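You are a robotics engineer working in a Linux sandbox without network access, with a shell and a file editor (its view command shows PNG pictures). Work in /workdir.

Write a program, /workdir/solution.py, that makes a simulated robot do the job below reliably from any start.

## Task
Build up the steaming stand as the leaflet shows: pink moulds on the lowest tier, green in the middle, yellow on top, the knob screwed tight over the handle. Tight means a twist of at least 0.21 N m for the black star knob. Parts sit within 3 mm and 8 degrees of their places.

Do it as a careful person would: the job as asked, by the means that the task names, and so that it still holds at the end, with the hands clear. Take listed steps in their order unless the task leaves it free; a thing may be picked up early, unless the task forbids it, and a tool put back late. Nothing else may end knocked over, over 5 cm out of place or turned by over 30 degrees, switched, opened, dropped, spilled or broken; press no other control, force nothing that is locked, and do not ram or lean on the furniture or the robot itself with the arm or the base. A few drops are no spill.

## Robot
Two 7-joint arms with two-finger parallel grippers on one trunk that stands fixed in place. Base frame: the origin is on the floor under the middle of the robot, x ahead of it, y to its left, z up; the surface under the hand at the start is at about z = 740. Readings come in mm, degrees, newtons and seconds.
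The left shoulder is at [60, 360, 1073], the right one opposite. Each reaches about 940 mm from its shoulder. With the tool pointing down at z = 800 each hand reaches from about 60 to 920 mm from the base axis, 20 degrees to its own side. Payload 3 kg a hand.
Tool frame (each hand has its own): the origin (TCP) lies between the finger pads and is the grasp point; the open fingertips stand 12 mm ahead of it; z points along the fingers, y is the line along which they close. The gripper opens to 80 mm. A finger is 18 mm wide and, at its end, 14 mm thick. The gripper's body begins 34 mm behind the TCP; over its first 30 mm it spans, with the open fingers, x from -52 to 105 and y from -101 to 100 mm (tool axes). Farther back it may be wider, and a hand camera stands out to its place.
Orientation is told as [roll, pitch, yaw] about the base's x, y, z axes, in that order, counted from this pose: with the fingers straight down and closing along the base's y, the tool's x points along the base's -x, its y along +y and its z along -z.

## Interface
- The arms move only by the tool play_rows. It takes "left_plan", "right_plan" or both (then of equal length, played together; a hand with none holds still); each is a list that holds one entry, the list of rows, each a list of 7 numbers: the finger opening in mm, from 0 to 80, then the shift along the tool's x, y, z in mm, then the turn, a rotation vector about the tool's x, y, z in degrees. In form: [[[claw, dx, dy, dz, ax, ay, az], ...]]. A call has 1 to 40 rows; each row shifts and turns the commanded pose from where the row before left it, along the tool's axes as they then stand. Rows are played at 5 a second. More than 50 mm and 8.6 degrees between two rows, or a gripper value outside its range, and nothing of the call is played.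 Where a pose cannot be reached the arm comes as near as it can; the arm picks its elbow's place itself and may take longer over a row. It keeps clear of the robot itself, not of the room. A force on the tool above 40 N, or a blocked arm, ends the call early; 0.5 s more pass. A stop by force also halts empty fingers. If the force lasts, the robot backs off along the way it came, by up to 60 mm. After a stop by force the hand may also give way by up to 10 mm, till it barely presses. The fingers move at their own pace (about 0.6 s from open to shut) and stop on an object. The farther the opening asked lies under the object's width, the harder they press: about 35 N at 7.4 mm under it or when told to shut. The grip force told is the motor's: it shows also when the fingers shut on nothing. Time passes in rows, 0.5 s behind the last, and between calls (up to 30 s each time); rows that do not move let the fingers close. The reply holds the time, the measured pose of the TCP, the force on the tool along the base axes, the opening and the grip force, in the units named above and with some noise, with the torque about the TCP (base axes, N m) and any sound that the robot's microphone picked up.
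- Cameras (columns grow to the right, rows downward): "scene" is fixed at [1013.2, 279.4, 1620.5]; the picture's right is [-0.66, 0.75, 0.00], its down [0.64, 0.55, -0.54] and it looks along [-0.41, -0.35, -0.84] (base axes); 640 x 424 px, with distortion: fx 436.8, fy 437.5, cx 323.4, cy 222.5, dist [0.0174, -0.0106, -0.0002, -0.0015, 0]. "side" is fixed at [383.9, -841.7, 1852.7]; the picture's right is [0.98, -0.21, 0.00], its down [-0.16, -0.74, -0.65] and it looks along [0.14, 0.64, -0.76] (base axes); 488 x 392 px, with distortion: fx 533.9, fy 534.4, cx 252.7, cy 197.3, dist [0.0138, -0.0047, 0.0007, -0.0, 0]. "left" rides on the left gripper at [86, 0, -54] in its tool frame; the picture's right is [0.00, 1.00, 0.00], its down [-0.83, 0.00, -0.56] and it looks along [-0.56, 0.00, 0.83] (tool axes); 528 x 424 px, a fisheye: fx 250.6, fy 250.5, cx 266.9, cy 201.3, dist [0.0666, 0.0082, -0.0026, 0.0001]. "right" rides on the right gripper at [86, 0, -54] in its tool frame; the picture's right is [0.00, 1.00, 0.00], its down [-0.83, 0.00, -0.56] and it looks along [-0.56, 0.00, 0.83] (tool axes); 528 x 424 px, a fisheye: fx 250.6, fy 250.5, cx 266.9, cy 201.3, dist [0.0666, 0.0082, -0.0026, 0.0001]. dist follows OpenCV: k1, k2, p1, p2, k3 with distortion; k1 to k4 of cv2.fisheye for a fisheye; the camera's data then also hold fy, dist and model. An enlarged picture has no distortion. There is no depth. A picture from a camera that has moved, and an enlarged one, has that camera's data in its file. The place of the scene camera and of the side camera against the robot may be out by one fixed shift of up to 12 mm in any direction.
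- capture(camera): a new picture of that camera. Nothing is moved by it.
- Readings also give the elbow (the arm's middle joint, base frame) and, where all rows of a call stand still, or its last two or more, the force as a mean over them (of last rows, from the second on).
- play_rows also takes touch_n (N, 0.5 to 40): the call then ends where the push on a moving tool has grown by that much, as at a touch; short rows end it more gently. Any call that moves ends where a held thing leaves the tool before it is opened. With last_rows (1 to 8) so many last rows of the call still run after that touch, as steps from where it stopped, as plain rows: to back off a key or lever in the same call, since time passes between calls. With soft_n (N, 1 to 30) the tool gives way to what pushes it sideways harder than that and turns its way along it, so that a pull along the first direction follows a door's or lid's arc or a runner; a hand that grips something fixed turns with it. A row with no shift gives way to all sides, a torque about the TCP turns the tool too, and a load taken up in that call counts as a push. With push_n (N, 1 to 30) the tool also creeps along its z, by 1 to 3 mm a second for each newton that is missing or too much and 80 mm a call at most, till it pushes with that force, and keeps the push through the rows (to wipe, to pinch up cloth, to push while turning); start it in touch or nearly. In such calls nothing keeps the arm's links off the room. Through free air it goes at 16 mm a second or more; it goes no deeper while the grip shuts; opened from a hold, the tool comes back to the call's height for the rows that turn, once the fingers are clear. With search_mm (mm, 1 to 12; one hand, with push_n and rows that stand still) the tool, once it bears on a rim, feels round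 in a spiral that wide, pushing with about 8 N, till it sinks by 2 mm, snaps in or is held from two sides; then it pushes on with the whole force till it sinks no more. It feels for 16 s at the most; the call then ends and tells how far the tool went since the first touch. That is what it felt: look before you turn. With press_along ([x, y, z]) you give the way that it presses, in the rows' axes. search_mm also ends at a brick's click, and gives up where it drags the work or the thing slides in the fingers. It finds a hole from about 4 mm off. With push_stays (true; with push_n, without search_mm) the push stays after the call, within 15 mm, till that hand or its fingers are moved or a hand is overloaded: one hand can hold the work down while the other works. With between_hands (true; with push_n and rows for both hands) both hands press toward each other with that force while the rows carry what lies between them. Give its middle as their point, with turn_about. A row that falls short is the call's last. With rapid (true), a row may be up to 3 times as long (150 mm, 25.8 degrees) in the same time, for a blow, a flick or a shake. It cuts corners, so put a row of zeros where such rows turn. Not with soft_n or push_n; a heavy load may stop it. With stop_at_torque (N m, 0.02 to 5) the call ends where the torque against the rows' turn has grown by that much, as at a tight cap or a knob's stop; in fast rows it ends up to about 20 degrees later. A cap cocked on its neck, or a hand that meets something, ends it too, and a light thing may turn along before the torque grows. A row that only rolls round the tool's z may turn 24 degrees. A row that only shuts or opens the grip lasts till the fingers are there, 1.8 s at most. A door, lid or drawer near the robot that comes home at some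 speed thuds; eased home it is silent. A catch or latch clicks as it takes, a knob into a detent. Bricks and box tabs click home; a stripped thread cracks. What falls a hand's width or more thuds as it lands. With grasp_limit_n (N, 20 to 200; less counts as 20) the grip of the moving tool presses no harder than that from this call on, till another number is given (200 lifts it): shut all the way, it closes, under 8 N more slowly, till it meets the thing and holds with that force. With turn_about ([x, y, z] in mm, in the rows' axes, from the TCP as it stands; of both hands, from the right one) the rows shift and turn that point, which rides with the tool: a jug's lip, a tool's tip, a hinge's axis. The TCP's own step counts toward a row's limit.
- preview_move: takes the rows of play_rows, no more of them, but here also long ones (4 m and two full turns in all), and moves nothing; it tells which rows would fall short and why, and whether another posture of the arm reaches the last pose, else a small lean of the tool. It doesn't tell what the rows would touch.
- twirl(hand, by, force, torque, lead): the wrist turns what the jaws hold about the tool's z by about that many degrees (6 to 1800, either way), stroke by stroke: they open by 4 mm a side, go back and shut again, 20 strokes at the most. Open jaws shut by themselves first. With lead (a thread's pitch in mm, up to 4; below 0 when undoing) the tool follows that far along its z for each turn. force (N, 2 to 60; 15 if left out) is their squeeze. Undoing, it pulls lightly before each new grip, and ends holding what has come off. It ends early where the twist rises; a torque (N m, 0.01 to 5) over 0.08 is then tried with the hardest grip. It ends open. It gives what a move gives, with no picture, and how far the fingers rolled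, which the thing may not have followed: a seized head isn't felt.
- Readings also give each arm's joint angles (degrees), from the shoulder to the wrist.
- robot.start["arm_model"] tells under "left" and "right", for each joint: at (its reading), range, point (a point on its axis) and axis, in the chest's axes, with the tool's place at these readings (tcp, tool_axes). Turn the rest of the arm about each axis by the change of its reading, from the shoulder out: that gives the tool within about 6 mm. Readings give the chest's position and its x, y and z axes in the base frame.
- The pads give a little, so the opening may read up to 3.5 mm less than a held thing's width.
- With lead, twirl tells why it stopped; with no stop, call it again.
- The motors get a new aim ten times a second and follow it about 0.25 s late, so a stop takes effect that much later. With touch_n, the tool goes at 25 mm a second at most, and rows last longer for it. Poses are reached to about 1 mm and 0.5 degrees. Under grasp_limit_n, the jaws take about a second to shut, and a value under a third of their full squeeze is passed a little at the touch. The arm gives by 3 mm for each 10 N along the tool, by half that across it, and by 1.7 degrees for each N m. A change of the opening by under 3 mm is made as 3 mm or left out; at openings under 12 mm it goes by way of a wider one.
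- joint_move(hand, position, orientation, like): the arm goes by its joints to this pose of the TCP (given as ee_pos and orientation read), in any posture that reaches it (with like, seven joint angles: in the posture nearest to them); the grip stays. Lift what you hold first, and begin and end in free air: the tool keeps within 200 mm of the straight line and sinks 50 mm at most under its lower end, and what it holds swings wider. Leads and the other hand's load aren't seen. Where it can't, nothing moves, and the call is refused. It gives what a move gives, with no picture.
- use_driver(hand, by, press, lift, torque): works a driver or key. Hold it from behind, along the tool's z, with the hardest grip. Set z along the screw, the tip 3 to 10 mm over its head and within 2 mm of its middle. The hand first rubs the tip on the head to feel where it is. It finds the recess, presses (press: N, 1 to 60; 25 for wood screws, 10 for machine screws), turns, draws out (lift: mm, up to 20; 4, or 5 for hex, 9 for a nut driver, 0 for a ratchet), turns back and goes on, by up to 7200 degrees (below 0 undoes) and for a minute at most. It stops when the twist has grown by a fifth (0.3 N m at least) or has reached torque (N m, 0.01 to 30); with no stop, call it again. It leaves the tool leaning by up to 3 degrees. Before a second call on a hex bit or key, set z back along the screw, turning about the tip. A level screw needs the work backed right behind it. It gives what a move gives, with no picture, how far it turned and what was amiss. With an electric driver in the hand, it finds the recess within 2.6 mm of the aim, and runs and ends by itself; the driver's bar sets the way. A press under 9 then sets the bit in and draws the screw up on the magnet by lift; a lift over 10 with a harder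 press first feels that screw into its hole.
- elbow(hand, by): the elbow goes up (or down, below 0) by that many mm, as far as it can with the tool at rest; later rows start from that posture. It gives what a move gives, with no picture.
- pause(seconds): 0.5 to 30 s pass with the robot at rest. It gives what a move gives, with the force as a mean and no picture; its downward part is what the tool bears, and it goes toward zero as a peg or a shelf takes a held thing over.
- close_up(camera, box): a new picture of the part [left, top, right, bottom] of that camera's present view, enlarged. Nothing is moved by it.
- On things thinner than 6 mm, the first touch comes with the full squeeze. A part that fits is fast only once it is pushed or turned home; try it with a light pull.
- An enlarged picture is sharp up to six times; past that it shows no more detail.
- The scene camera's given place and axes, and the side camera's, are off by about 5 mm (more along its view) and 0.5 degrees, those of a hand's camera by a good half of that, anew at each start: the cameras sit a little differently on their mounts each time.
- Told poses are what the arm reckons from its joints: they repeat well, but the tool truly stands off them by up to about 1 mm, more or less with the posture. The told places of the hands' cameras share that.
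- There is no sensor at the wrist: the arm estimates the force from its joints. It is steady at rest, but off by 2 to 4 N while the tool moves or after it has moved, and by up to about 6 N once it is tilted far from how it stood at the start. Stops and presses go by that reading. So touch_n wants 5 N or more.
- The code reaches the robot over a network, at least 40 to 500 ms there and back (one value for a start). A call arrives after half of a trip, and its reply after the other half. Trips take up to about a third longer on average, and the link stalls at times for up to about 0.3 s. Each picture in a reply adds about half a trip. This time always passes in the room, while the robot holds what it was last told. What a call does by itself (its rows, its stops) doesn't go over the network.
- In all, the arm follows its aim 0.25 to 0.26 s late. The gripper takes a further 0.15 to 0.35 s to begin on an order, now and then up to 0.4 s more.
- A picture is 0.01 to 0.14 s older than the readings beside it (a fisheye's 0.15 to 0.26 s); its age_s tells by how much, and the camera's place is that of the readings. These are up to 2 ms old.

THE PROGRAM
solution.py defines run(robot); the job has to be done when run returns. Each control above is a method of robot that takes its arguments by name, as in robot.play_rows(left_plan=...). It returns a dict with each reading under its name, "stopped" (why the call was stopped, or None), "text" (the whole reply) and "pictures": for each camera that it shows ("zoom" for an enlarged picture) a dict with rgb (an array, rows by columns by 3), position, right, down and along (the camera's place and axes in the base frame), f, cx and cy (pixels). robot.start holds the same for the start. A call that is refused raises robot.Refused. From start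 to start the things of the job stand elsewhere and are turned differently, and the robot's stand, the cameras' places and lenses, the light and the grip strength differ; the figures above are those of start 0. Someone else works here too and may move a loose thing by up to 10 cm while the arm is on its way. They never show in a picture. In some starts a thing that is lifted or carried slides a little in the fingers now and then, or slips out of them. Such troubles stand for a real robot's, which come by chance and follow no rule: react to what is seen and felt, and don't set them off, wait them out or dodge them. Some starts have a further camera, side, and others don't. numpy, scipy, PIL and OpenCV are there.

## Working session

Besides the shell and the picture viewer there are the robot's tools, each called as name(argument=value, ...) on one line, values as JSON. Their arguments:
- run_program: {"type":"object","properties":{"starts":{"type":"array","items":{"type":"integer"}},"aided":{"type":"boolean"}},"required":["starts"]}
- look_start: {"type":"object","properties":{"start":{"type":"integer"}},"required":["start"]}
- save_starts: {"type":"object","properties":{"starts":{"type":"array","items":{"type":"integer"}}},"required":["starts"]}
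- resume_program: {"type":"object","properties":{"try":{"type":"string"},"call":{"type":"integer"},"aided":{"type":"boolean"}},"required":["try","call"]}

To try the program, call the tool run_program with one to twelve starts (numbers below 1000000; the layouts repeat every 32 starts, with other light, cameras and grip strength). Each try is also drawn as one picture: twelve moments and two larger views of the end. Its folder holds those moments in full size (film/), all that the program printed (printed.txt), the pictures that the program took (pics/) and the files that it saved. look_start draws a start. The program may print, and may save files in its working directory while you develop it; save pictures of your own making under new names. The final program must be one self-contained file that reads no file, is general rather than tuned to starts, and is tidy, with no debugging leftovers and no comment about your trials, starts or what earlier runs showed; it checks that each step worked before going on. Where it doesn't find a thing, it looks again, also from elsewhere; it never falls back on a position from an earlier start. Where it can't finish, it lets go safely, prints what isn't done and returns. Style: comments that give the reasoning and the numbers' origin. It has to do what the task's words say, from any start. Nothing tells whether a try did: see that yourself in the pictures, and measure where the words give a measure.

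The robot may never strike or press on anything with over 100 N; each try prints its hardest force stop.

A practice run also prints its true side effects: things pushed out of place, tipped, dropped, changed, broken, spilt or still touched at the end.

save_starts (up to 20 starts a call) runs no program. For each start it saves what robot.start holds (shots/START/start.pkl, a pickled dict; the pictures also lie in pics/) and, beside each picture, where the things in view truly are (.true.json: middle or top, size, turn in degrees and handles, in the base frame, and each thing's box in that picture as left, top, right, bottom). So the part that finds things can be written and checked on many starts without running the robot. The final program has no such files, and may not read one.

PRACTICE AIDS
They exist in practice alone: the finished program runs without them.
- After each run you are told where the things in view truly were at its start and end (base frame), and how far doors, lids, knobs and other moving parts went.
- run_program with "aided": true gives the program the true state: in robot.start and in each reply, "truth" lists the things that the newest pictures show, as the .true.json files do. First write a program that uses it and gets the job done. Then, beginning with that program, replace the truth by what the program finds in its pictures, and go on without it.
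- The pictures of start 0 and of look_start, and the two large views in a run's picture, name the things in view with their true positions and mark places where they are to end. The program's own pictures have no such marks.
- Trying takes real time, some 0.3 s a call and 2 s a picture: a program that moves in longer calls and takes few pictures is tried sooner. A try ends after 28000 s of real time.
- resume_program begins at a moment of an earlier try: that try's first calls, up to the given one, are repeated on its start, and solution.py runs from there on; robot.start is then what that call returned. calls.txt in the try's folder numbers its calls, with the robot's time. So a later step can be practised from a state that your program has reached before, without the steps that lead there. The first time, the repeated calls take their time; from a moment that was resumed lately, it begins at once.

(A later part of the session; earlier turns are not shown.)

View /workdir/view/sheet.png

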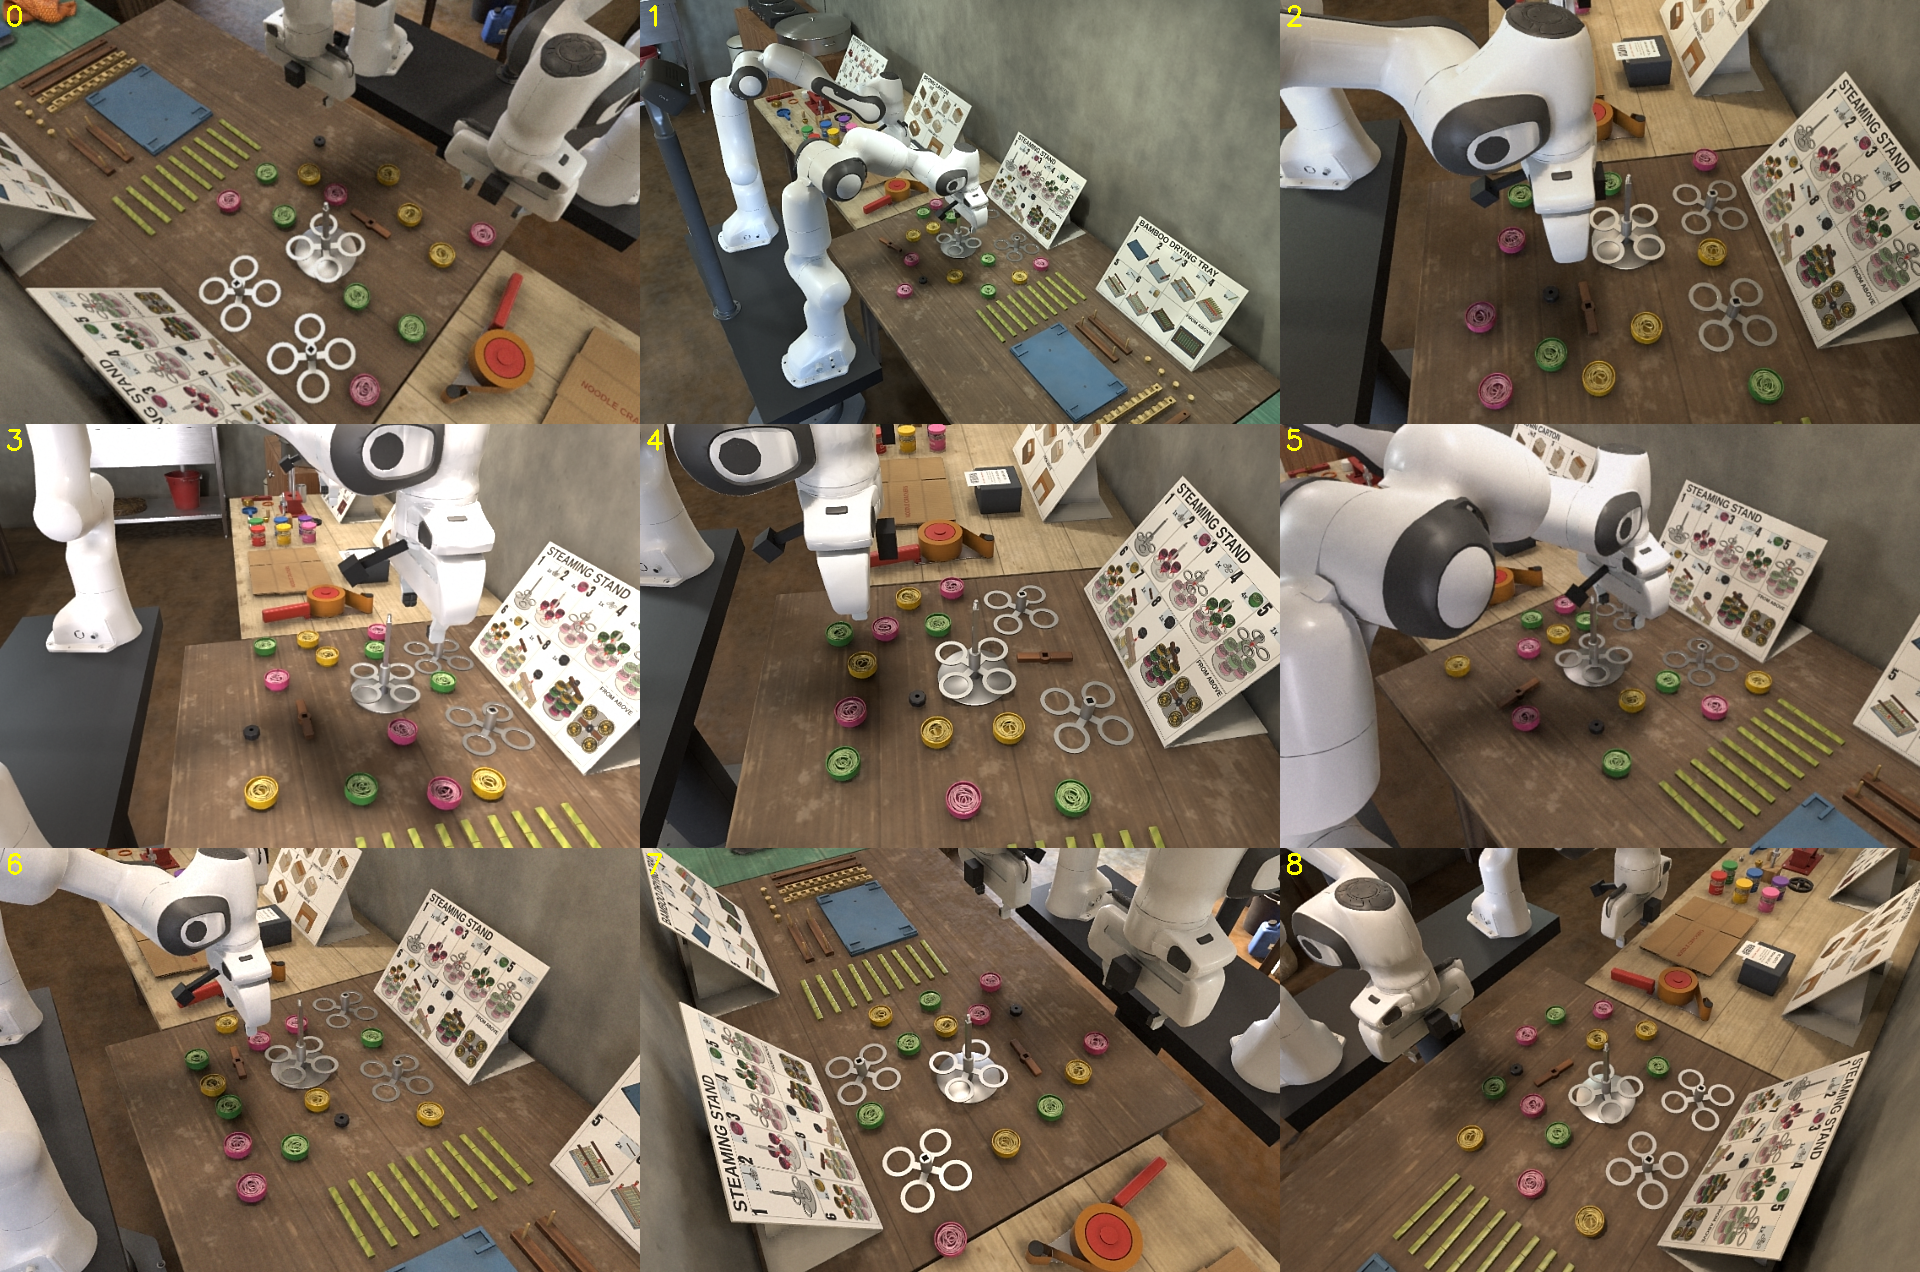

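```bash
cd /workdir; cat > dev/lib0.py <<'E'
import numpy as np, pickle
from scipy.spatial.transform import Rotation as Rot
R0=np.diag([-1.,1.,-1.])
def ori2R(o): return Rot.from_euler('xyz',o,degrees=True).as_matrix()@R0
def R2ori(R): return Rot.from_matrix(R@R0.T).as_euler('xyz',degrees=True)
class Arm:
    def __init__(s,robot,h):
        s.r=robot;s.h=h;s.read(robot.start);s.claw=80
    def read(s,rep):
        s.p=np.array(rep[s.h+'_ee_pos']);s.R=ori2R(rep[s.h+'_orientation']);s.rep=rep
    def rows(s,p,R,step=45,ang=8,claw=None):
        p=np.array(p,float)
        rv=Rot.from_matrix(s.R.T@R).as_rotvec()
        n=int(max(1,np.ceil(np.linalg.norm(p-s.p)/step),np.ceil(np.degrees(np.linalg.norm(rv))/ang)))
        out=[];Rk=s.R
        for k in range(n):
            d=Rk.T@(p-s.p)/n
            out.append([float(s.claw),*map(float,d),*map(float,np.degrees(rv)/n)])
            Rk=Rk@Rot.from_rotvec(rv/n).as_matrix()
        return out
    def go(s,p,o=(0,0,0),claw=None,step=45,**kw):
        if claw is not None: s.claw=claw
        rows=s.rows(p,ori2R(o),step)
        for k in range(0,len(rows),40):
            rep=s.r.play_rows(**{s.h+'_plan':[rows[k:k+40]]},**kw)
        s.read(rep)
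        print('go',np.round(p,1),o,'->',s.p,rep[s.h+'_orientation'],rep[s.h+'_force'],rep[s.h+'_gripper_width'],rep['stopped'],list(rep['pictures']))
        return rep
E
cat dev/lib0.py > solution.py; cat >> solution.py <<'E'
def run(robot):
    print(robot.start['text'])
    for t in robot.start.get('truth',[]): print(t)
    L=Arm(robot,'left');A=Arm(robot,'right')
    r=robot.close_up(camera='scene',box=[435,45,640,330]); print(r['text'])
    r=robot.close_up(camera='scene',box=[285,160,400,290])
    r=robot.close_up(camera='scene',box=[390,245,500,340])
    r=robot.close_up(camera='scene',box=[255,255,325,330])
    r=L.go([450,400,1050]); print(r['text'])
    r=A.go([800,-50,1080],(0,-25,0)); print(r['text'])
    r=robot.capture(camera='right'); print(r['text'])
    r=robot.close_up(camera='right',box=[130,60,400,290]); print(r['text'], {k:v for k,v in r['pictures']['zoom'].items() if k!='rgb'})
E
```

```text
(no output)
```

run_program(starts=[4], aided=true)

```text
start 4: the program ran to its end; ended at 5 s after 8 calls; force stops 0; side effects: none; picture: runs/003_start4/film.png
truly, at the start (base frame, mm): steaming stand base middle [706.0, -80.0, 837.0], turned -90.0 degrees; pink nest mould middle [540.0, 56.0, 753.0], turned -47.0 degrees; pink nest mould middle [654.0, -336.0, 753.0], turned 122.0 degrees; pink nest mould middle [689.0, 168.0, 753.0], turned 175.0 degrees; pink nest mould middle [476.0, -147.0, 753.0], turned 173.0 degrees; steaming tier middle [832.0, 97.0, 763.0], turned -84.0 degrees; green nest mould middle [447.0, 53.0, 753.0], turned 96.0 degrees; green nest mould middle [821.0, -353.0, 753.0], turned 6.0 degrees; green nest mould middle [467.0, -249.0, 753.0], turned 25.0 degrees; green nest mould middle [648.0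, 54.0, 753.0], turned 146.0 degrees; steaming tier middle [892.0, -195.0, 763.0], turned -86.0 degrees; yellow nest mould middle [592.0, 144.0, 753.0], turned -76.0 degrees; yellow nest mould middle [623.0, -208.0, 753.0], turned -110.0 degrees; yellow nest mould middle [747.0, -215.0, 753.0], turned 53.0 degrees; yellow nest mould middle [495.0, -38.0, 753.0], turned -166.0 degrees; wooden lifting handle middle [851.0, -52.0, 747.0], turned -6.0 degrees
truly, at the end (base frame, mm): steaming stand base middle [706.0, -80.0, 837.0], turned -90.0 degrees; pink nest mould middle [540.0, 56.0, 753.0], turned -47.0 degrees; pink nest mould middle [654.0, -336.0, 753.0], turned 122.0 degrees; pink nest mould middle [689.0, 168.0, 753.0], turned 175.0 degrees; pink nest mould middle [476.0, -147.0, 753.0], turned 173.0 degrees; steaming tier middle [832.0, 97.0, 763.0], turned -84.0 degrees; green nest mould middle [447.0, 53.0, 753.0], turned 96.0 degrees; green nest mould middle [821.0, -353.0, 753.0], turned 6.0 degrees; green nest mould middle [467.0, -249.0, 753.0], turned 25.0 degrees; green nest mould middle [648.0, 54.0, 753.0], turned 146.0 degrees; steaming tier middle [892.0, -195.0, 763.0], turned -86.0 degrees; yellow nest mould middle [592.0, 144.0, 753.0], turned -76.0 degrees; yellow nest mould middle [623.0, -208.0, 753.0], turned -110.0 degrees; yellow nest mould middle [747.0, -215.0, 753.0], turned 53.0 degrees; yellow nest mould middle [495.0, -38.0, 753.0], turned -166.0 degrees; wooden lifting handle middle [851.0, -52.0, 747.0], turned -6.0 degrees
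40.0, 766.0]}
{'name': 'yellow nest mould', 'centre': [747.0, -215.0, 753.0], 'size': [54.0, 54.0, 26.0], 'yaw': 53.0, 'tilt': 0, 'foot_top_z': [740.0, 766.0]}
{'name': 'yellow nest mould', 'centre': [495.0, -38.0, 753.0], 'size': [54.0, 54.0, 26.0], 'yaw': -166.0, 'tilt': 0, 'foot_top_z': [740.0, 766.0]}
{'name': 'wooden lifting handle', 'centre': [851.0, -52.0, 747.0], 'size': [110.0, 26.0, 14.0], 'yaw': -6.0, 'tilt': 0, 'foot_top_z': [740.0, 754.0]}
1.49 times; it has an f, cx and cy of its own
go [ 450  400 1050] (0, 0, 0) -> [ 449.1  399.3 1049.7] [-0.2, -0.1, -0.1] [0.9, 0.3, 0.0] 80.0 None []
clock: 2.5
left_ee_pos: [449.1, 399.3, 1049.7]
left_orientation: [-0.2, -0.1, -0.1]
left_force: [0.9, 0.3, 0.0]
left_moment: [-0.12, 0.14, 0.2]
left_gripper_width: 80.0
left_grip_force: 0.1
left_joint angles: [4.0, -26.6, -9.5, 148.6, -4.8, 57.6, -2.0]
left_elbow: [-8.1, 378.1, 1392.1]
right_ee_pos: [540.3, -186.1, 1075.9]
right_orientation: [0.0, 0.0, 0.1]
right_force: [0.9, -0.3, 0.7]
right_moment: [0.16, 0.2, 0.03]
right_gripper_width: 80.0
right_grip_force: 0.0
right_joint angles: [14.2, -6.5, 5.6, 125.4, 0.7, 61.1, 19.3]
right_elbow: [103.0, -340.9, 1396.0]
left joints allow a turn about the tool's z of: [250.0, -170.0]
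chest position: [0.2, -0.1, 1073.0]
chest axes: [[1.0, 0.0001, -0.0002], [-0.0001, 1.0, 0.0001], [0.0002, -0.0001, 1.0]]
go [ 800  -50 1080] (0, -25, 0) -> [ 799.5  -50.  1079.5] [-0.1, -24.7, 0.2] [1.9, 1.7, 1.1] 80.0 None []
clock: 4.6
left_ee_pos: [449.5, 399.4, 1049.8]
left_orientation: [0.0, 0.0, 0.1]
left_force: [0.3, 0.4, -0.6]
left_moment: [-0.2, -0.06, 0.04]
left_gripper_width: 80.0
left_grip_force: 0.0
left_joint angles: [3.9, -26.5, -9.3, 148.5, -4.9, 57.7, -1.7]
left_elbow: [-7.0, 378.1, 1392.1]
right_ee_pos: [799.5, -50.0, 1079.5]
right_orientation: [-0.1, -24.7, 0.2]
right_force: [1.9, 1.7, 1.1]
right_moment: [0.15, 0.12, -0.08]
right_gripper_width: 80.0
right_grip_force: 0.0
right_joint angles: [21.2, 35.8, 4.4, 72.9, -16.5, 49.7, 32.5]
right_elbow: [292.0, -262.9, 1281.0]
right joints allow a turn about the tool's z of: [110.0, -250.0]
chest position: [0.2, 0.0, 1073.0]
chest axes: [[1.0, 0.0002, -0.0001], [-0.0002, 1.0, 0.0], [0.0001, 0.0, 1.0]]
taken
1.64 times; it has an f, cx and cy of its own {'position': array([ 698.5,  -49.6, 1092.4]), 'right': array([-0.0035,  1.    , -0.0016]), 'down': array([0.5141, 0.0031, 0.8577]), 'along': array([ 0.8577,  0.0023, -0.5141]), 'f': 410.2, 'cx': 268.3, 'cy': 320.5, 'age_s': 0.223}
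```

```bash
cd /workdir; ls -R runs/003_start4; cat runs/003_start4/calls.txt
```

```text
runs/003_start4:
calls.txt
film
film.png
pics
printed.txt
solution.py

runs/003_start4/film:
00_0s.png
01_0s.png
02_0s.png
03_0s.png
04_0s.png
05_0s.png
06_5s.png
07_5s.png
08_5s.png
09_5s.png
10_5s.png
11_5s.png

runs/003_start4/pics:
000_left.json
000_left.png
000_right.json
000_right.png
000_scene.json
000_scene.png
000_side.json
000_side.png
001_zoom.json
001_zoom.png
002_zoom.json
002_zoom.png
003_zoom.json
003_zoom.png
004_zoom.json
004_zoom.png
007_right.json
007_right.png
008_zoom.json
008_zoom.png
1 0.1 s close_up
2 0.3 s close_up
3 0.4 s close_up
4 0.6 s close_up
5 2.5 s play_rows
6 4.6 s play_rows
7 4.8 s capture
8 4.9 s close_up
```

View /workdir/runs/003_start4/pics/008_zoom.png

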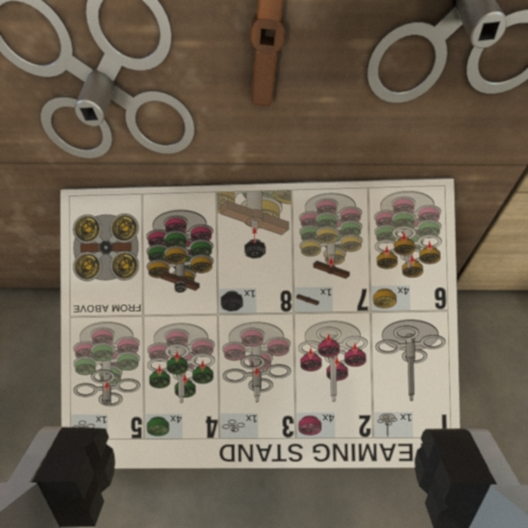

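View /workdir/runs/003_start4/pics/002_zoom.png

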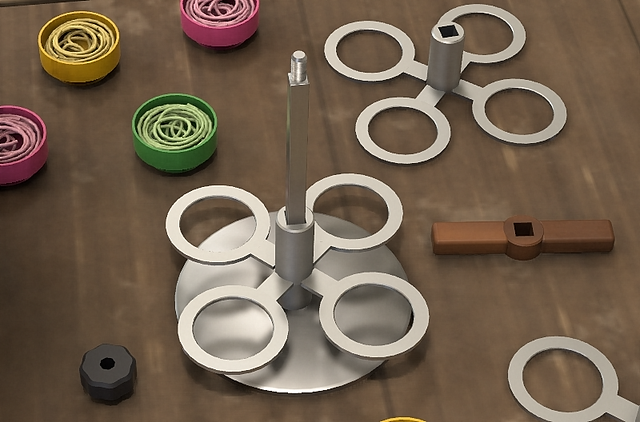

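View /workdir/runs/003_start4/pics/003_zoom.png

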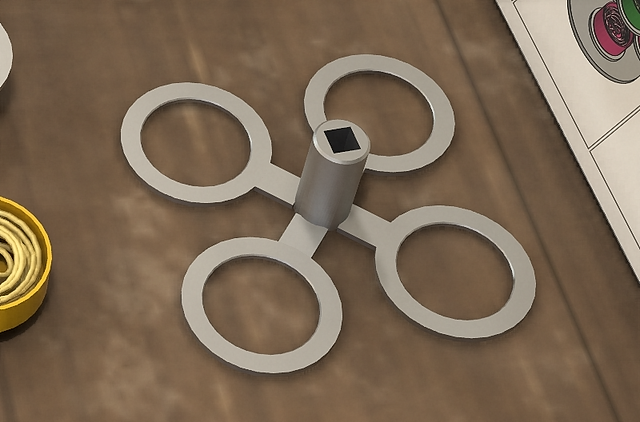

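View /workdir/runs/003_start4/pics/004_zoom.png

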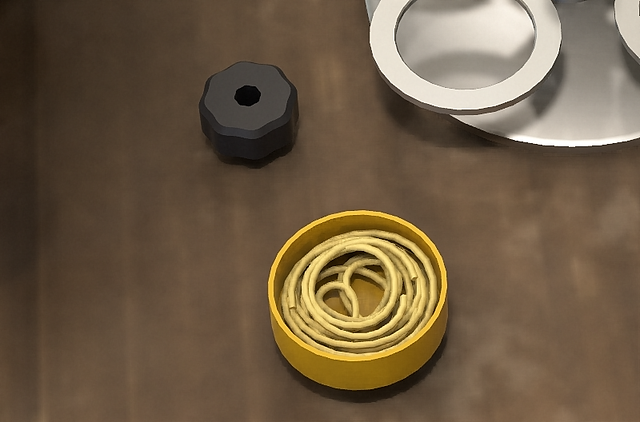

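View /workdir/runs/003_start4/film.png

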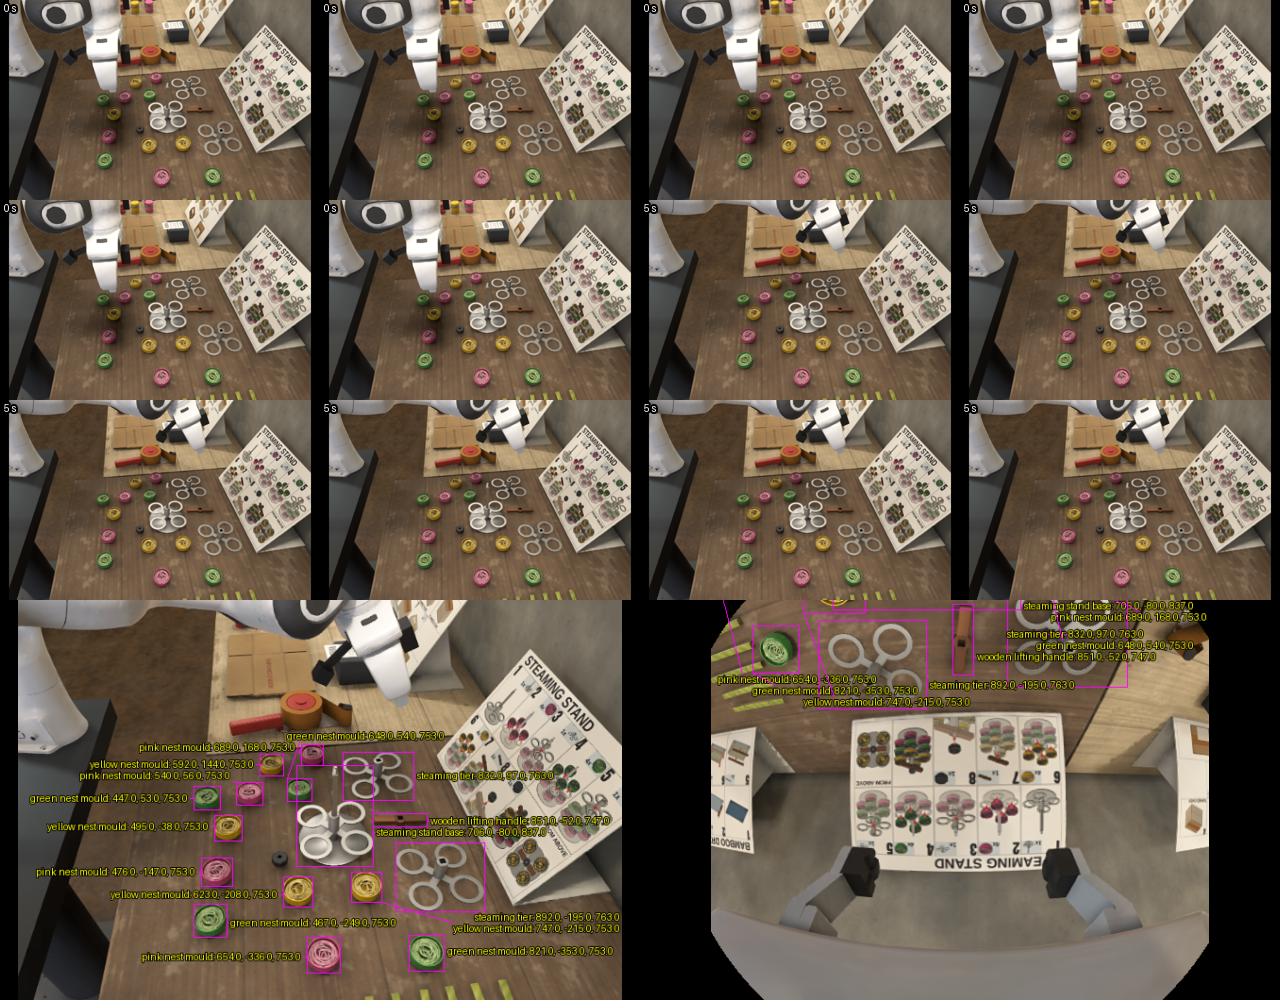

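```bash
cd /workdir; cat >> dev/lib0.py <<'E'
import cv2
def project(pic,P):
    P=np.atleast_2d(np.array(P,float))-np.array(pic['position'])
    x,y,z=P@np.array(pic['right']),P@np.array(pic['down']),P@np.array(pic['along'])
    a,b=x/z,y/z
    r=np.hypot(a,b)+1e-12
    m=pic.get('model')
    if m=='fisheye':
        th=np.arctan2(np.hypot(x,y),z);k=pic['dist']
        td=th*(1+k[0]*th**2+k[1]*th**4+k[2]*th**6+k[3]*th**8)
        h=np.hypot(x,y)+1e-12
        a,b=x/h*td,y/h*td
    elif m=='radial':
        k1,k2,p1,p2,k3=pic['dist'];r2=r*r
        g=1+k1*r2+k2*r2**2+k3*r2**3
        a,b=a*g+2*p1*a*b+p2*(r2+2*a*a),b*g+p1*(r2+2*b*b)+2*p2*a*b
    return np.stack([pic['f']*a+pic['cx'],pic.get('fy',pic['f'])*b+pic['cy']],1)
def zoom_at(robot,cam,P,half,pic=None):
    if pic is None: pic=robot.capture(camera=cam)['pictures'][cam]
    u,v=project(pic,P)[0]
    H,W=pic['rgb'].shape[:2]
    box=[int(max(0,u-half)),int(max(0,v-half)),int(min(W,u+half)),int(min(H,v+half))]
    r=robot.close_up(camera=cam,box=box)
    print('zoom',cam,box,r['text'],r['pictures']['zoom']['rgb'].shape,r['pictures']['zoom']['f'])
    return r['pictures']['zoom']
E
cat dev/lib0.py > solution.py; cat >> solution.py <<'E'
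def run(robot):
    L=Arm(robot,'left');A=Arm(robot,'right')
    r=L.go([450,400,1050])
    r=A.go([800,-50,1080],(0,-25,0))
    for b in ([140,105,245,190],[225,105,330,190],[290,105,380,190],[140,175,260,260],[250,175,380,260]):
        r=robot.close_up(camera='right',box=b); print(r['text'])
    # side views
    A.go([520,-80,1000],(0,-45,0))
    A.go([560,-80,900],(0,-45,0))
    pic=robot.capture(camera='right')['pictures']['right']
    zoom_at(robot,'right',[706,-80,830],130,pic)
    zoom_at(robot,'right',[706,-80,920],40,pic)
    zoom_at(robot,'right',[706,-80,780],80,pic)
    A.go([560,-80,1050],(0,0,0))
    A.go([680,-80,1030],(0,20,0))
    pic=robot.capture(camera='right')['pictures']['right']
    zoom_at(robot,'right',[706,-80,800],100,pic)
    zoom_at(robot,'right',[706,-80,930],40,pic)
E
```

```text
(no output)
```

run_program(starts=[4], aided=true)

```text
start 4: the program ran to its end; ended at 18 s after 18 calls; force stops 0; side effects: none; picture: runs/004_start4/film.png
truly, at the start (base frame, mm): steaming stand base middle [706.0, -80.0, 837.0], turned -90.0 degrees; pink nest mould middle [540.0, 56.0, 753.0], turned -47.0 degrees; pink nest mould middle [654.0, -336.0, 753.0], turned 122.0 degrees; pink nest mould middle [689.0, 168.0, 753.0], turned 175.0 degrees; pink nest mould middle [476.0, -147.0, 753.0], turned 173.0 degrees; steaming tier middle [832.0, 97.0, 763.0], turned -84.0 degrees; green nest mould middle [447.0, 53.0, 753.0], turned 96.0 degrees; green nest mould middle [821.0, -353.0, 753.0], turned 6.0 degrees; green nest mould middle [467.0, -249.0, 753.0], turned 25.0 degrees; green nest mould middle [648.0, 54.0, 753.0], turned 146.0 degrees; steaming tier middle [892.0, -195.0, 763.0], turned -86.0 degrees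; yellow nest mould middle [592.0, 144.0, 753.0], turned -76.0 degrees; yellow nest mould middle [623.0, -208.0, 753.0], turned -110.0 degrees; yellow nest mould middle [747.0, -215.0, 753.0], turned 53.0 degrees; yellow nest mould middle [495.0, -38.0, 753.0], turned -166.0 degrees; wooden lifting handle middle [851.0, -52.0, 747.0], turned -6.0 degrees
truly, at the end (base frame, mm): steaming stand base middle [706.0, -80.0, 837.0], turned -90.0 degrees; pink nest mould middle [540.0, 56.0, 753.0], turned -47.0 degrees; pink nest mould middle [654.0, -336.0, 753.0], turned 122.0 degrees; pink nest mould middle [689.0, 168.0, 753.0], turned 175.0 degrees; pink nest mould middle [476.0, -147.0, 753.0], turned 173.0 degrees; steaming tier middle [832.0, 97.0, 763.0], turned -84.0 degrees; green nest mould middle [447.0, 53.0, 753.0], turned 96.0 degrees; green nest mould middle [821.0, -353.0, 753.0], turned 6.0 degrees; green nest mould middle [467.0, -249.0, 753.0], turned 25.0 degrees; green nest mould middle [648.0, 54.0, 753.0], turned 146.0 degrees; steaming tier middle [892.0, -195.0, 763.0], turned -86.0 degrees; yellow nest mould middle [592.0, 144.0, 753.0], turned -76.0 degrees; yellow nest mould middle [623.0, -208.0, 753.0], turned -110.0 degrees; yellow nest mould middle [747.0, -215.0, 753.0], turned 53.0 degrees; yellow nest mould middle [495.0, -38.0, 753.0], turned -166.0 degrees; wooden lifting handle middle [851.0, -52.0, 747.0], turned -6.0 degrees
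go [ 450  400 1050] (0, 0, 0) -> [ 449.9  399.9 1050.2] [-0.2, -0.1, -0.1] [0.4, 0.3, -0.9] 80.0 None []
go [ 800  -50 1080] (0, -25, 0) -> [ 800.   -50.5 1081.2] [0.0, -24.9, 0.1] [0.0, 0.7, -0.9] 80.0 None []
4.39 times; it has an f, cx and cy of its own
4.77 times; it has an f, cx and cy of its own
5.19 times; it has an f, cx and cy of its own
4.02 times; it has an f, cx and cy of its own
3.81 times; it has an f, cx and cy of its own
go [ 520  -80 1000] (0, -45, 0) -> [520.1 -79.9 999.8] [0.2, -45.3, -0.4] [0.9, 3.6, 0.4] 80.0 None []
go [560 -80 900] (0, -45, 0) -> [559.6 -79.8 898.6] [0.0, -45.1, 0.1] [1.9, 1.5, 1.4] 80.0 None []
zoom right [135, 72, 395, 332] 1.73 times; it has an f, cx and cy of its own (528, 528, 3) 434.3
zoom right [225, 253, 305, 333] 5.79 times; it has an f, cx and cy of its own (528, 528, 3) 1451.8
zoom right [185, 74, 345, 234] 2.98 times; it has an f, cx and cy of its own (528, 528, 3) 747.2
go [ 560  -80 1050] (0, 0, 0) -> [ 560.8  -80.  1049.6] [-0.1, 0.1, -0.1] [-1.0, -0.3, 2.3] 80.0 None []
go [ 680  -80 1030] (0, 20, 0) -> [ 679.2  -79.  1029.9] [-0.3, 20.0, 0.0] [1.2, -1.8, -0.1] 80.0 None []
zoom right [166, 109, 366, 309] 2.40 times; it has an f, cx and cy of its own (528, 528, 3) 600.7
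zoom right [225, 214, 305, 294] 6.27 times; it has an f, cx and cy of its own (528, 528, 3) 1570.7
```

```bash
cd /workdir; cat > dev/mont.py <<'E'
import sys,numpy as np,cv2
from PIL import Image
# mont.py out cols [rot] files...
out=sys.argv[1];cols=int(sys.argv[2]);fs=sys.argv[3:]
rot=False;size=528
while fs[0].startswith('-'):
    o=fs.pop(0)
    if o=='-r': rot=True
    else: size=int(o[2:])
ims=[]
for f in fs:
    im=np.array(Image.open(f).convert('RGB'))
    if rot: im=im[::-1,::-1].copy()
    s=size/max(im.shape[:2]);im=cv2.resize(im,None,fx=s,fy=s,interpolation=cv2.INTER_AREA if s<1 else cv2.INTER_CUBIC)
    c=np.zeros((size,size,3),np.uint8);c[:im.shape[0],:im.shape[1]]=im[:size,:size]
    cv2.putText(c,f.split('/')[-1][:-4],(4,16),0,0.5,(255,255,0),1)
    ims.append(c)
while len(ims)%cols: ims.append(np.zeros_like(ims[0]))
Image.fromarray(np.vstack([np.hstack(ims[k:k+cols]) for k in range(0,len(ims),cols)])).save(out)
E
ls runs/004_start4/pics/*.png; python3 dev/mont.py view/a.png 3 -r runs/004_start4/pics/00[3-7]_zoom.png;  python3 dev/mont.py view/b.png 3 -r runs/004_start4/pics/01[0-9]_zoom.png runs/004_start4/pics/010_right.png
```

```text
runs/004_start4/pics/000_left.png
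runs/004_start4/pics/000_right.png
runs/004_start4/pics/000_scene.png
runs/004_start4/pics/000_side.png
runs/004_start4/pics/003_zoom.png
runs/004_start4/pics/004_zoom.png
runs/004_start4/pics/005_zoom.png
runs/004_start4/pics/007_zoom.png
runs/004_start4/pics/008_zoom.png
runs/004_start4/pics/012_right.png
runs/004_start4/pics/013_zoom.png
runs/004_start4/pics/014_zoom.png
runs/004_start4/pics/015_zoom.png
runs/004_start4/pics/019_right.png
runs/004_start4/pics/020_zoom.png
runs/004_start4/pics/021_zoom.pngTraceback (most recent call last):
  File "/workdir/dev/mont.py", line 12, in <module>
    im=np.array(Image.open(f).convert('RGB'))
                ~~~~~~~~~~^^^
    fp = builtins.open(filename, "rb")
FileNotFoundError: [Errno 2] No such file or directory: 'runs/004_start4/pics/010_right.png'
```

View /workdir/view/a.png

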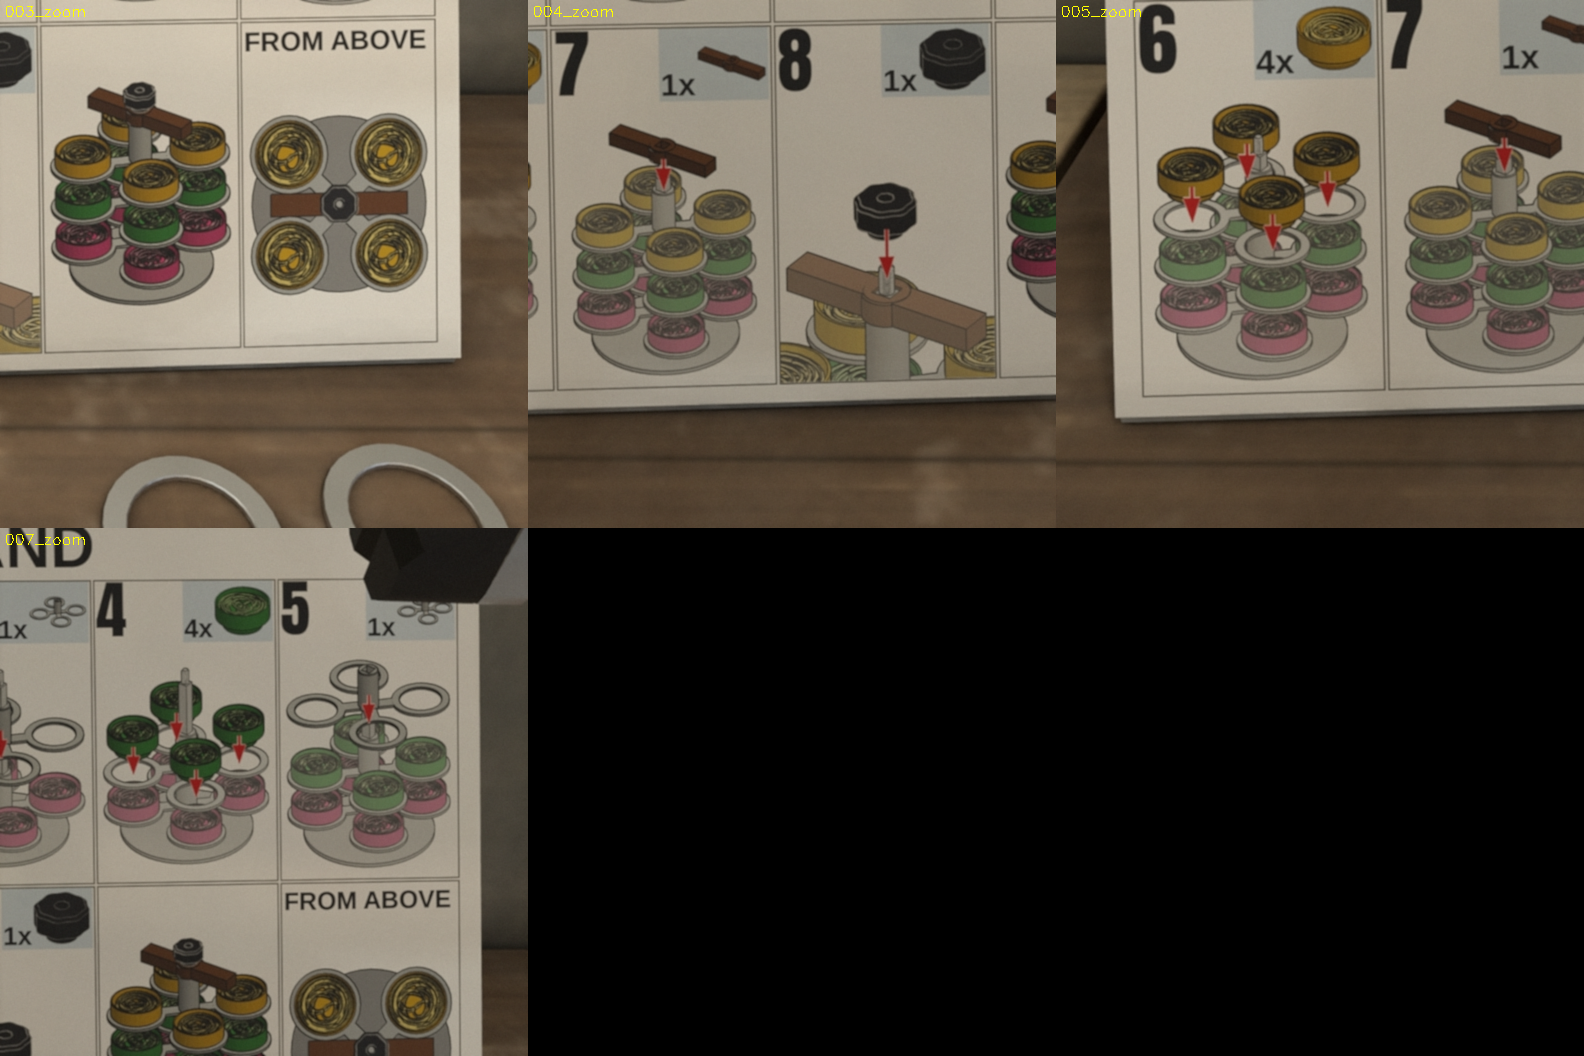

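View /workdir/view/b.png

```text
The path /workdir/view/b.png does not exist. Please provide a valid path.
```

```bash
cd /workdir; cat runs/004_start4/calls.txt; python3 dev/mont.py view/b.png 3 -r runs/004_start4/pics/01[2-5]_*.png runs/004_start4/pics/02*.png
```

```text
1 1.8 s play_rows
2 4.6 s play_rows
3 4.7 s close_up
4 4.9 s close_up
5 5.1 s close_up
6 5.3 s close_up
7 5.4 s close_up
8 7.6 s play_rows
9 12.1 s play_rows
10 12.3 s capture
11 12.4 s close_up
12 12.6 s close_up
13 12.7 s close_up
14 15.4 s play_rows
15 17.5 s play_rows
16 17.6 s capture
17 17.7 s close_up
18 17.9 s close_up
```

View /workdir/view/b.png

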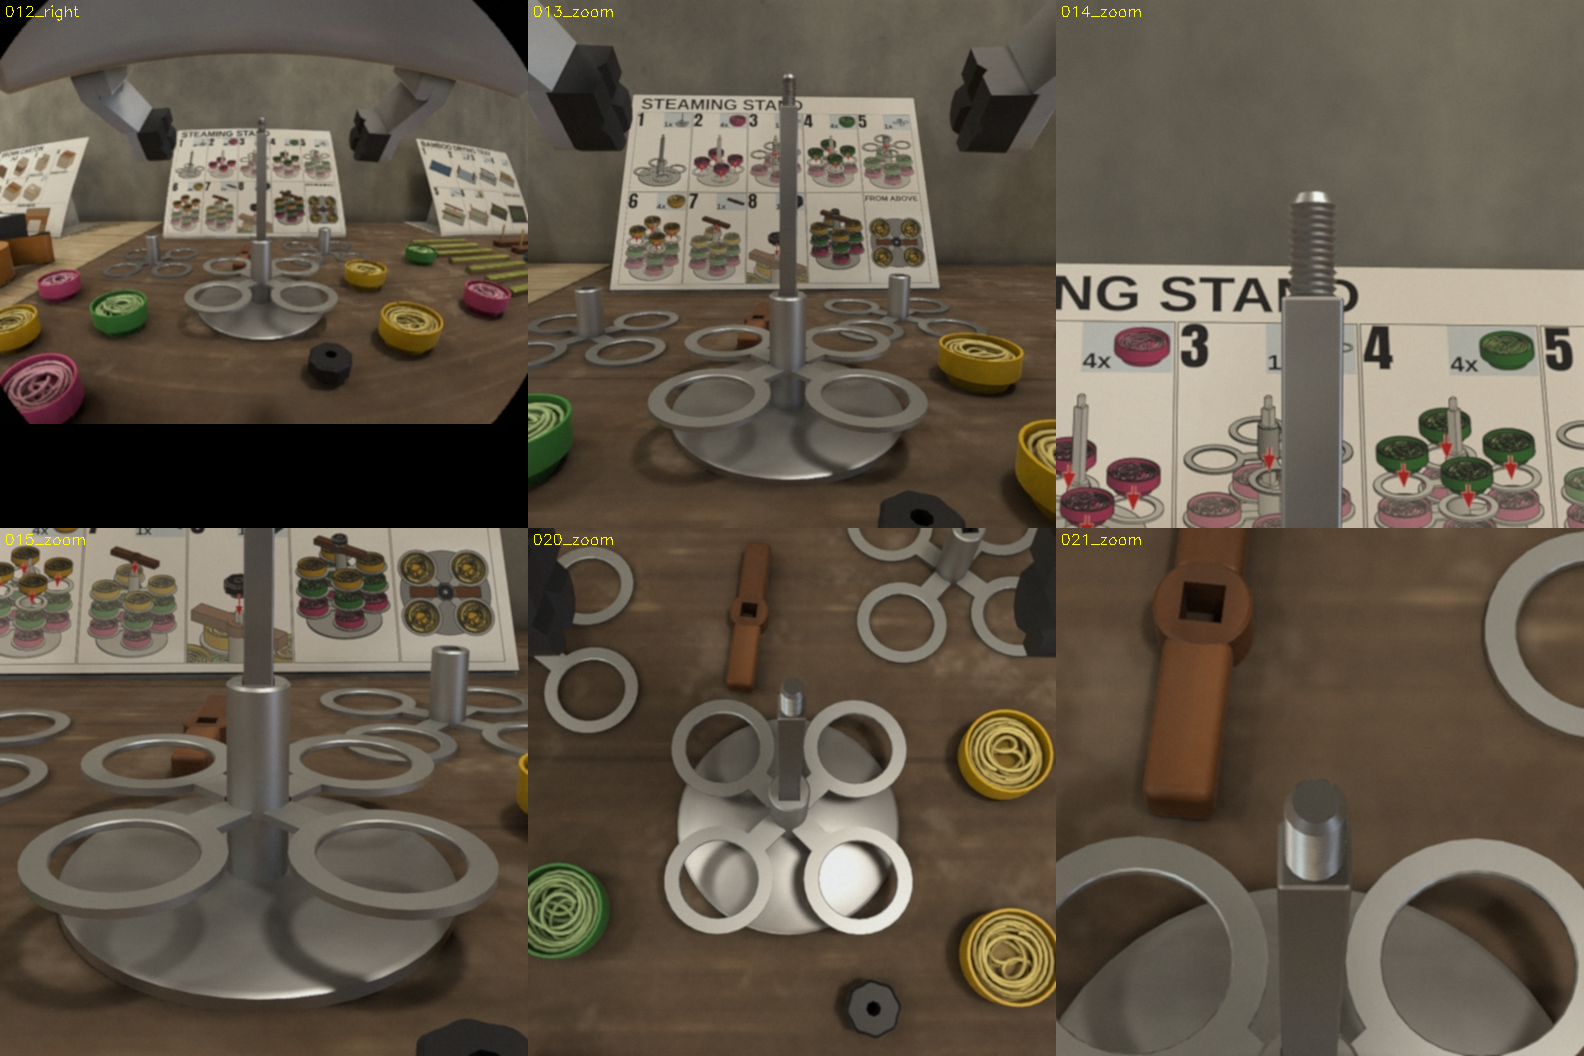

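```bash
cd /workdir; cat dev/lib0.py > solution.py; cat >> solution.py <<'E'
def run(robot):
    L=Arm(robot,'left');A=Arm(robot,'right')
    sc=robot.start['pictures']['scene']
    r=L.go([450,500,1050])
    P=np.array([640,-200,980.])
    v=P-sc['position'];v/=np.linalg.norm(v)
    x=np.array([-1.,0,0]);x-=v*(x@v);x/=np.linalg.norm(x)
    R=np.stack([x,v,np.cross(x,v)],1)
    r=A.go(P,R2ori(R))
    z=zoom_at(robot,'scene',P-R[:,2]*110,130,sc)
    z=zoom_at(robot,'scene',P-R[:,2]*40+R[:,0]*30,65,sc)
    pickle.dump((r,z),open('h1.pkl','wb'))
    R2=R@Rot.from_euler('z',90,degrees=True).as_matrix()
    r=A.go(P,R2ori(R2))
    z=zoom_at(robot,'scene',P-R[:,2]*110,130,sc)
    z=zoom_at(robot,'scene',P-R[:,2]*40,80,sc)
    pickle.dump((r,z),open('h2.pkl','wb'))
    R2=R@Rot.from_euler('z',-90,degrees=True).as_matrix()
    r=A.go(P,R2ori(R))
    r=A.go(P,R2ori(R2),claw=22)
    z=zoom_at(robot,'scene',P-R[:,2]*110,130,sc)
    z=zoom_at(robot,'scene',P-R[:,2]*40,80,sc)
    pickle.dump((r,z),open('h3.pkl','wb'))
E
```

```text
(no output)
```

run_program(starts=[4])

```text
start 4: the program ran to its end; ended at 17 s after 11 calls; force stops 0; side effects: none; picture: runs/005_start4/film.png
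truly, at the start (base frame, mm): steaming stand base middle [706.0, -80.0, 837.0], turned -90.0 degrees; pink nest mould middle [540.0, 56.0, 753.0], turned -47.0 degrees; pink nest mould middle [654.0, -336.0, 753.0], turned 122.0 degrees; pink nest mould middle [689.0, 168.0, 753.0], turned 175.0 degrees; pink nest mould middle [476.0, -147.0, 753.0], turned 173.0 degrees; steaming tier middle [832.0, 97.0, 763.0], turned -84.0 degrees; green nest mould middle [447.0, 53.0, 753.0], turned 96.0 degrees; green nest mould middle [821.0, -353.0, 753.0], turned 6.0 degrees; green nest mould middle [467.0, -249.0, 753.0], turned 25.0 degrees; green nest mould middle [648.0, 54.0, 753.0], turned 146.0 degrees; steaming tier middle [892.0, -195.0, 763.0], turned -86.0 degrees; yellow nest mould middle [592.0, 144.0, 753.0], turned -76.0 degrees; yellow nest mould middle [623.0, -208.0, 753.0], turned -110.0 degrees; yellow nest mould middle [747.0, -215.0, 753.0], turned 53.0 degrees; yellow nest mould middle [495.0, -38.0, 753.0], turned -166.0 degrees; wooden lifting handle middle [851.0, -52.0, 747.0], turned -6.0 degrees
truly, at the end (base frame, mm): steaming stand base middle [706.0, -80.0, 837.0], turned -90.0 degrees; pink nest mould middle [540.0, 56.0, 753.0], turned -47.0 degrees; pink nest mould middle [654.0, -336.0, 753.0], turned 122.0 degrees; pink nest mould middle [689.0, 168.0, 753.0], turned 175.0 degrees; pink nest mould middle [476.0, -147.0, 753.0], turned 173.0 degrees; steaming tier middle [832.0, 97.0, 763.0], turned -84.0 degrees; green nest mould middle [447.0, 53.0, 753.0], turned 96.0 degrees; green nest mould middle [821.0, -353.0, 753.0], turned 6.0 degrees; green nest mould middle [467.0, -249.0, 753.0], turned 25.0 degrees; green nest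 mould middle [648.0, 54.0, 753.0], turned 146.0 degrees; steaming tier middle [892.0, -195.0, 763.0], turned -86.0 degrees; yellow nest mould middle [592.0, 144.0, 753.0], turned -76.0 degrees; yellow nest mould middle [623.0, -208.0, 753.0], turned -110.0 degrees; yellow nest mould middle [747.0, -215.0, 753.0], turned 53.0 degrees; yellow nest mould middle [495.0, -38.0, 753.0], turned -166.0 degrees; wooden lifting handle middle [851.0, -52.0, 747.0], turned -6.0 degrees
go [ 450  500 1050] (0, 0, 0) -> [ 450.7  498.7 1050. ] [0.0, 0.0, 0.0] [0.3, 0.0, -0.9] 80.0 None []
go [ 640. -200.  980.] [-46.25700613  -1.55346811  -1.48624261] -> [ 639.3 -200.8  979.8] [-46.2, -1.8, -1.7] [-0.2, 0.2, 1.7] 80.0 None []
zoom scene [164, 9, 424, 269] 1.63 times; it has an f, cx and cy of its own (422, 640, 3) 809.3
zoom scene [212, 126, 342, 256] 3.26 times; it has an f, cx and cy of its own (422, 640, 3) 1614.9
go [ 640. -200.  980.] [  2.24616323 -46.23500726 -93.10878113] -> [ 640.4 -199.5  980.8] [1.8, -46.0, -92.5] [-0.9, 1.6, 0.9] 80.0 None []
zoom scene [164, 9, 424, 269] 1.63 times; it has an f, cx and cy of its own (422, 640, 3) 809.3
zoom scene [218, 109, 378, 269] 2.65 times; it has an f, cx and cy of its own (422, 640, 3) 1312.5
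go [ 640. -200.  980.] [-46.25700613  -1.55346811  -1.48624261] -> [ 641.1 -200.2  979.5] [-46.6, -1.3, -1.4] [-2.4, 0.2, 1.0] 80.0 None []
go [ 640. -200.  980.] [-2.24616323 46.23500726 86.89121887] -> [ 639.7 -200.1  979.1] [-2.9, 46.3, 86.5] [-1.7, 1.1, 2.8] 21.8 None []
zoom scene [164, 9, 424, 269] 1.63 times; it has an f, cx and cy of its own (422, 640, 3) 809.3
zoom scene [218, 109, 378, 269] 2.65 times; it has an f, cx and cy of its own (422, 640, 3) 1312.5
```

```bash
cd /workdir; ls runs/005_start4 runs/005_start4/pics; cat > dev/hand.py <<'E'
import sys,pickle,numpy as np,cv2
sys.path.insert(0,'dev')
from lib0 import *
from PIL import Image
def ortho(pic,O,U,V,us,vs,s):
    u=np.arange(us[0],us[1],1/s);v=np.arange(vs[0],vs[1],1/s)
    uu,vv=np.meshgrid(u,v)
    P=O+uu[...,None]*U+vv[...,None]*V
    q=project(pic,P.reshape(-1,3)).reshape(*uu.shape,2).astype(np.float32)
    im=cv2.remap(pic['rgb'],q[...,0],q[...,1],cv2.INTER_CUBIC)
    for a in range(int(np.ceil(us[0]/20))*20,us[1],20):
        x=int((a-us[0])*s);cv2.line(im,(x,0),(x,im.shape[0]),(0,255,255) if a==0 else (0,120,120),1);cv2.putText(im,str(a),(x+2,12),0,0.4,(255,255,0),1)
    for a in range(int(np.ceil(vs[0]/20))*20,vs[1],20):
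        y=int((a-vs[0])*s);cv2.line(im,(0,y),(im.shape[1],y),(0,255,255) if a==0 else (0,120,120),1);cv2.putText(im,str(a),(2,y-2),0,0.4,(255,255,0),1)
    return im
if __name__=='__main__':
    import json
    d='runs/005_start4/'
    def load(n):
        p=json.load(open(d+'pics/'+n+'.json'));p['rgb']=np.array(Image.open(d+'pics/'+n+'.png').convert('RGB'));return p
    import glob
    zs=sorted(f.split('/')[-1][:-4] for f in glob.glob(d+'pics/*zoom.png'));print(zs)
    r,z=pickle.load(open(d+'h1.pkl','rb'));R=ori2R(r['right_orientation']);p=np.array(r['right_ee_pos'])
    a=ortho(load(zs[0]),p,R[:,0],R[:,2],(-130,130),(-260,30),3)
    r,z=pickle.load(open(d+'h3.pkl','rb'));R=ori2R(r['right_orientation']);p=np.array(r['right_ee_pos'])
    b=ortho(load(zs[-2]),p,R[:,1],R[:,2],(-130,130),(-260,30),3)
    Image.fromarray(np.hstack([a,b])).save('view/a.png')
E
python3 dev/hand.py
```

```text
runs/005_start4:
calls.txt
film
film.png
h1.pkl
h2.pkl
h3.pkl
pics
printed.txt
solution.py

runs/005_start4/pics:
000_left.json
000_left.png
000_right.json
000_right.png
000_scene.json
000_scene.png
000_side.json
000_side.png
004_zoom.json
004_zoom.png
005_zoom.json
005_zoom.png
007_zoom.json
007_zoom.png
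008_zoom.json
008_zoom.png
012_zoom.json
012_zoom.png
013_zoom.json
013_zoom.png
['004_zoom', '005_zoom', '007_zoom', '008_zoom', '012_zoom', '013_zoom']
```

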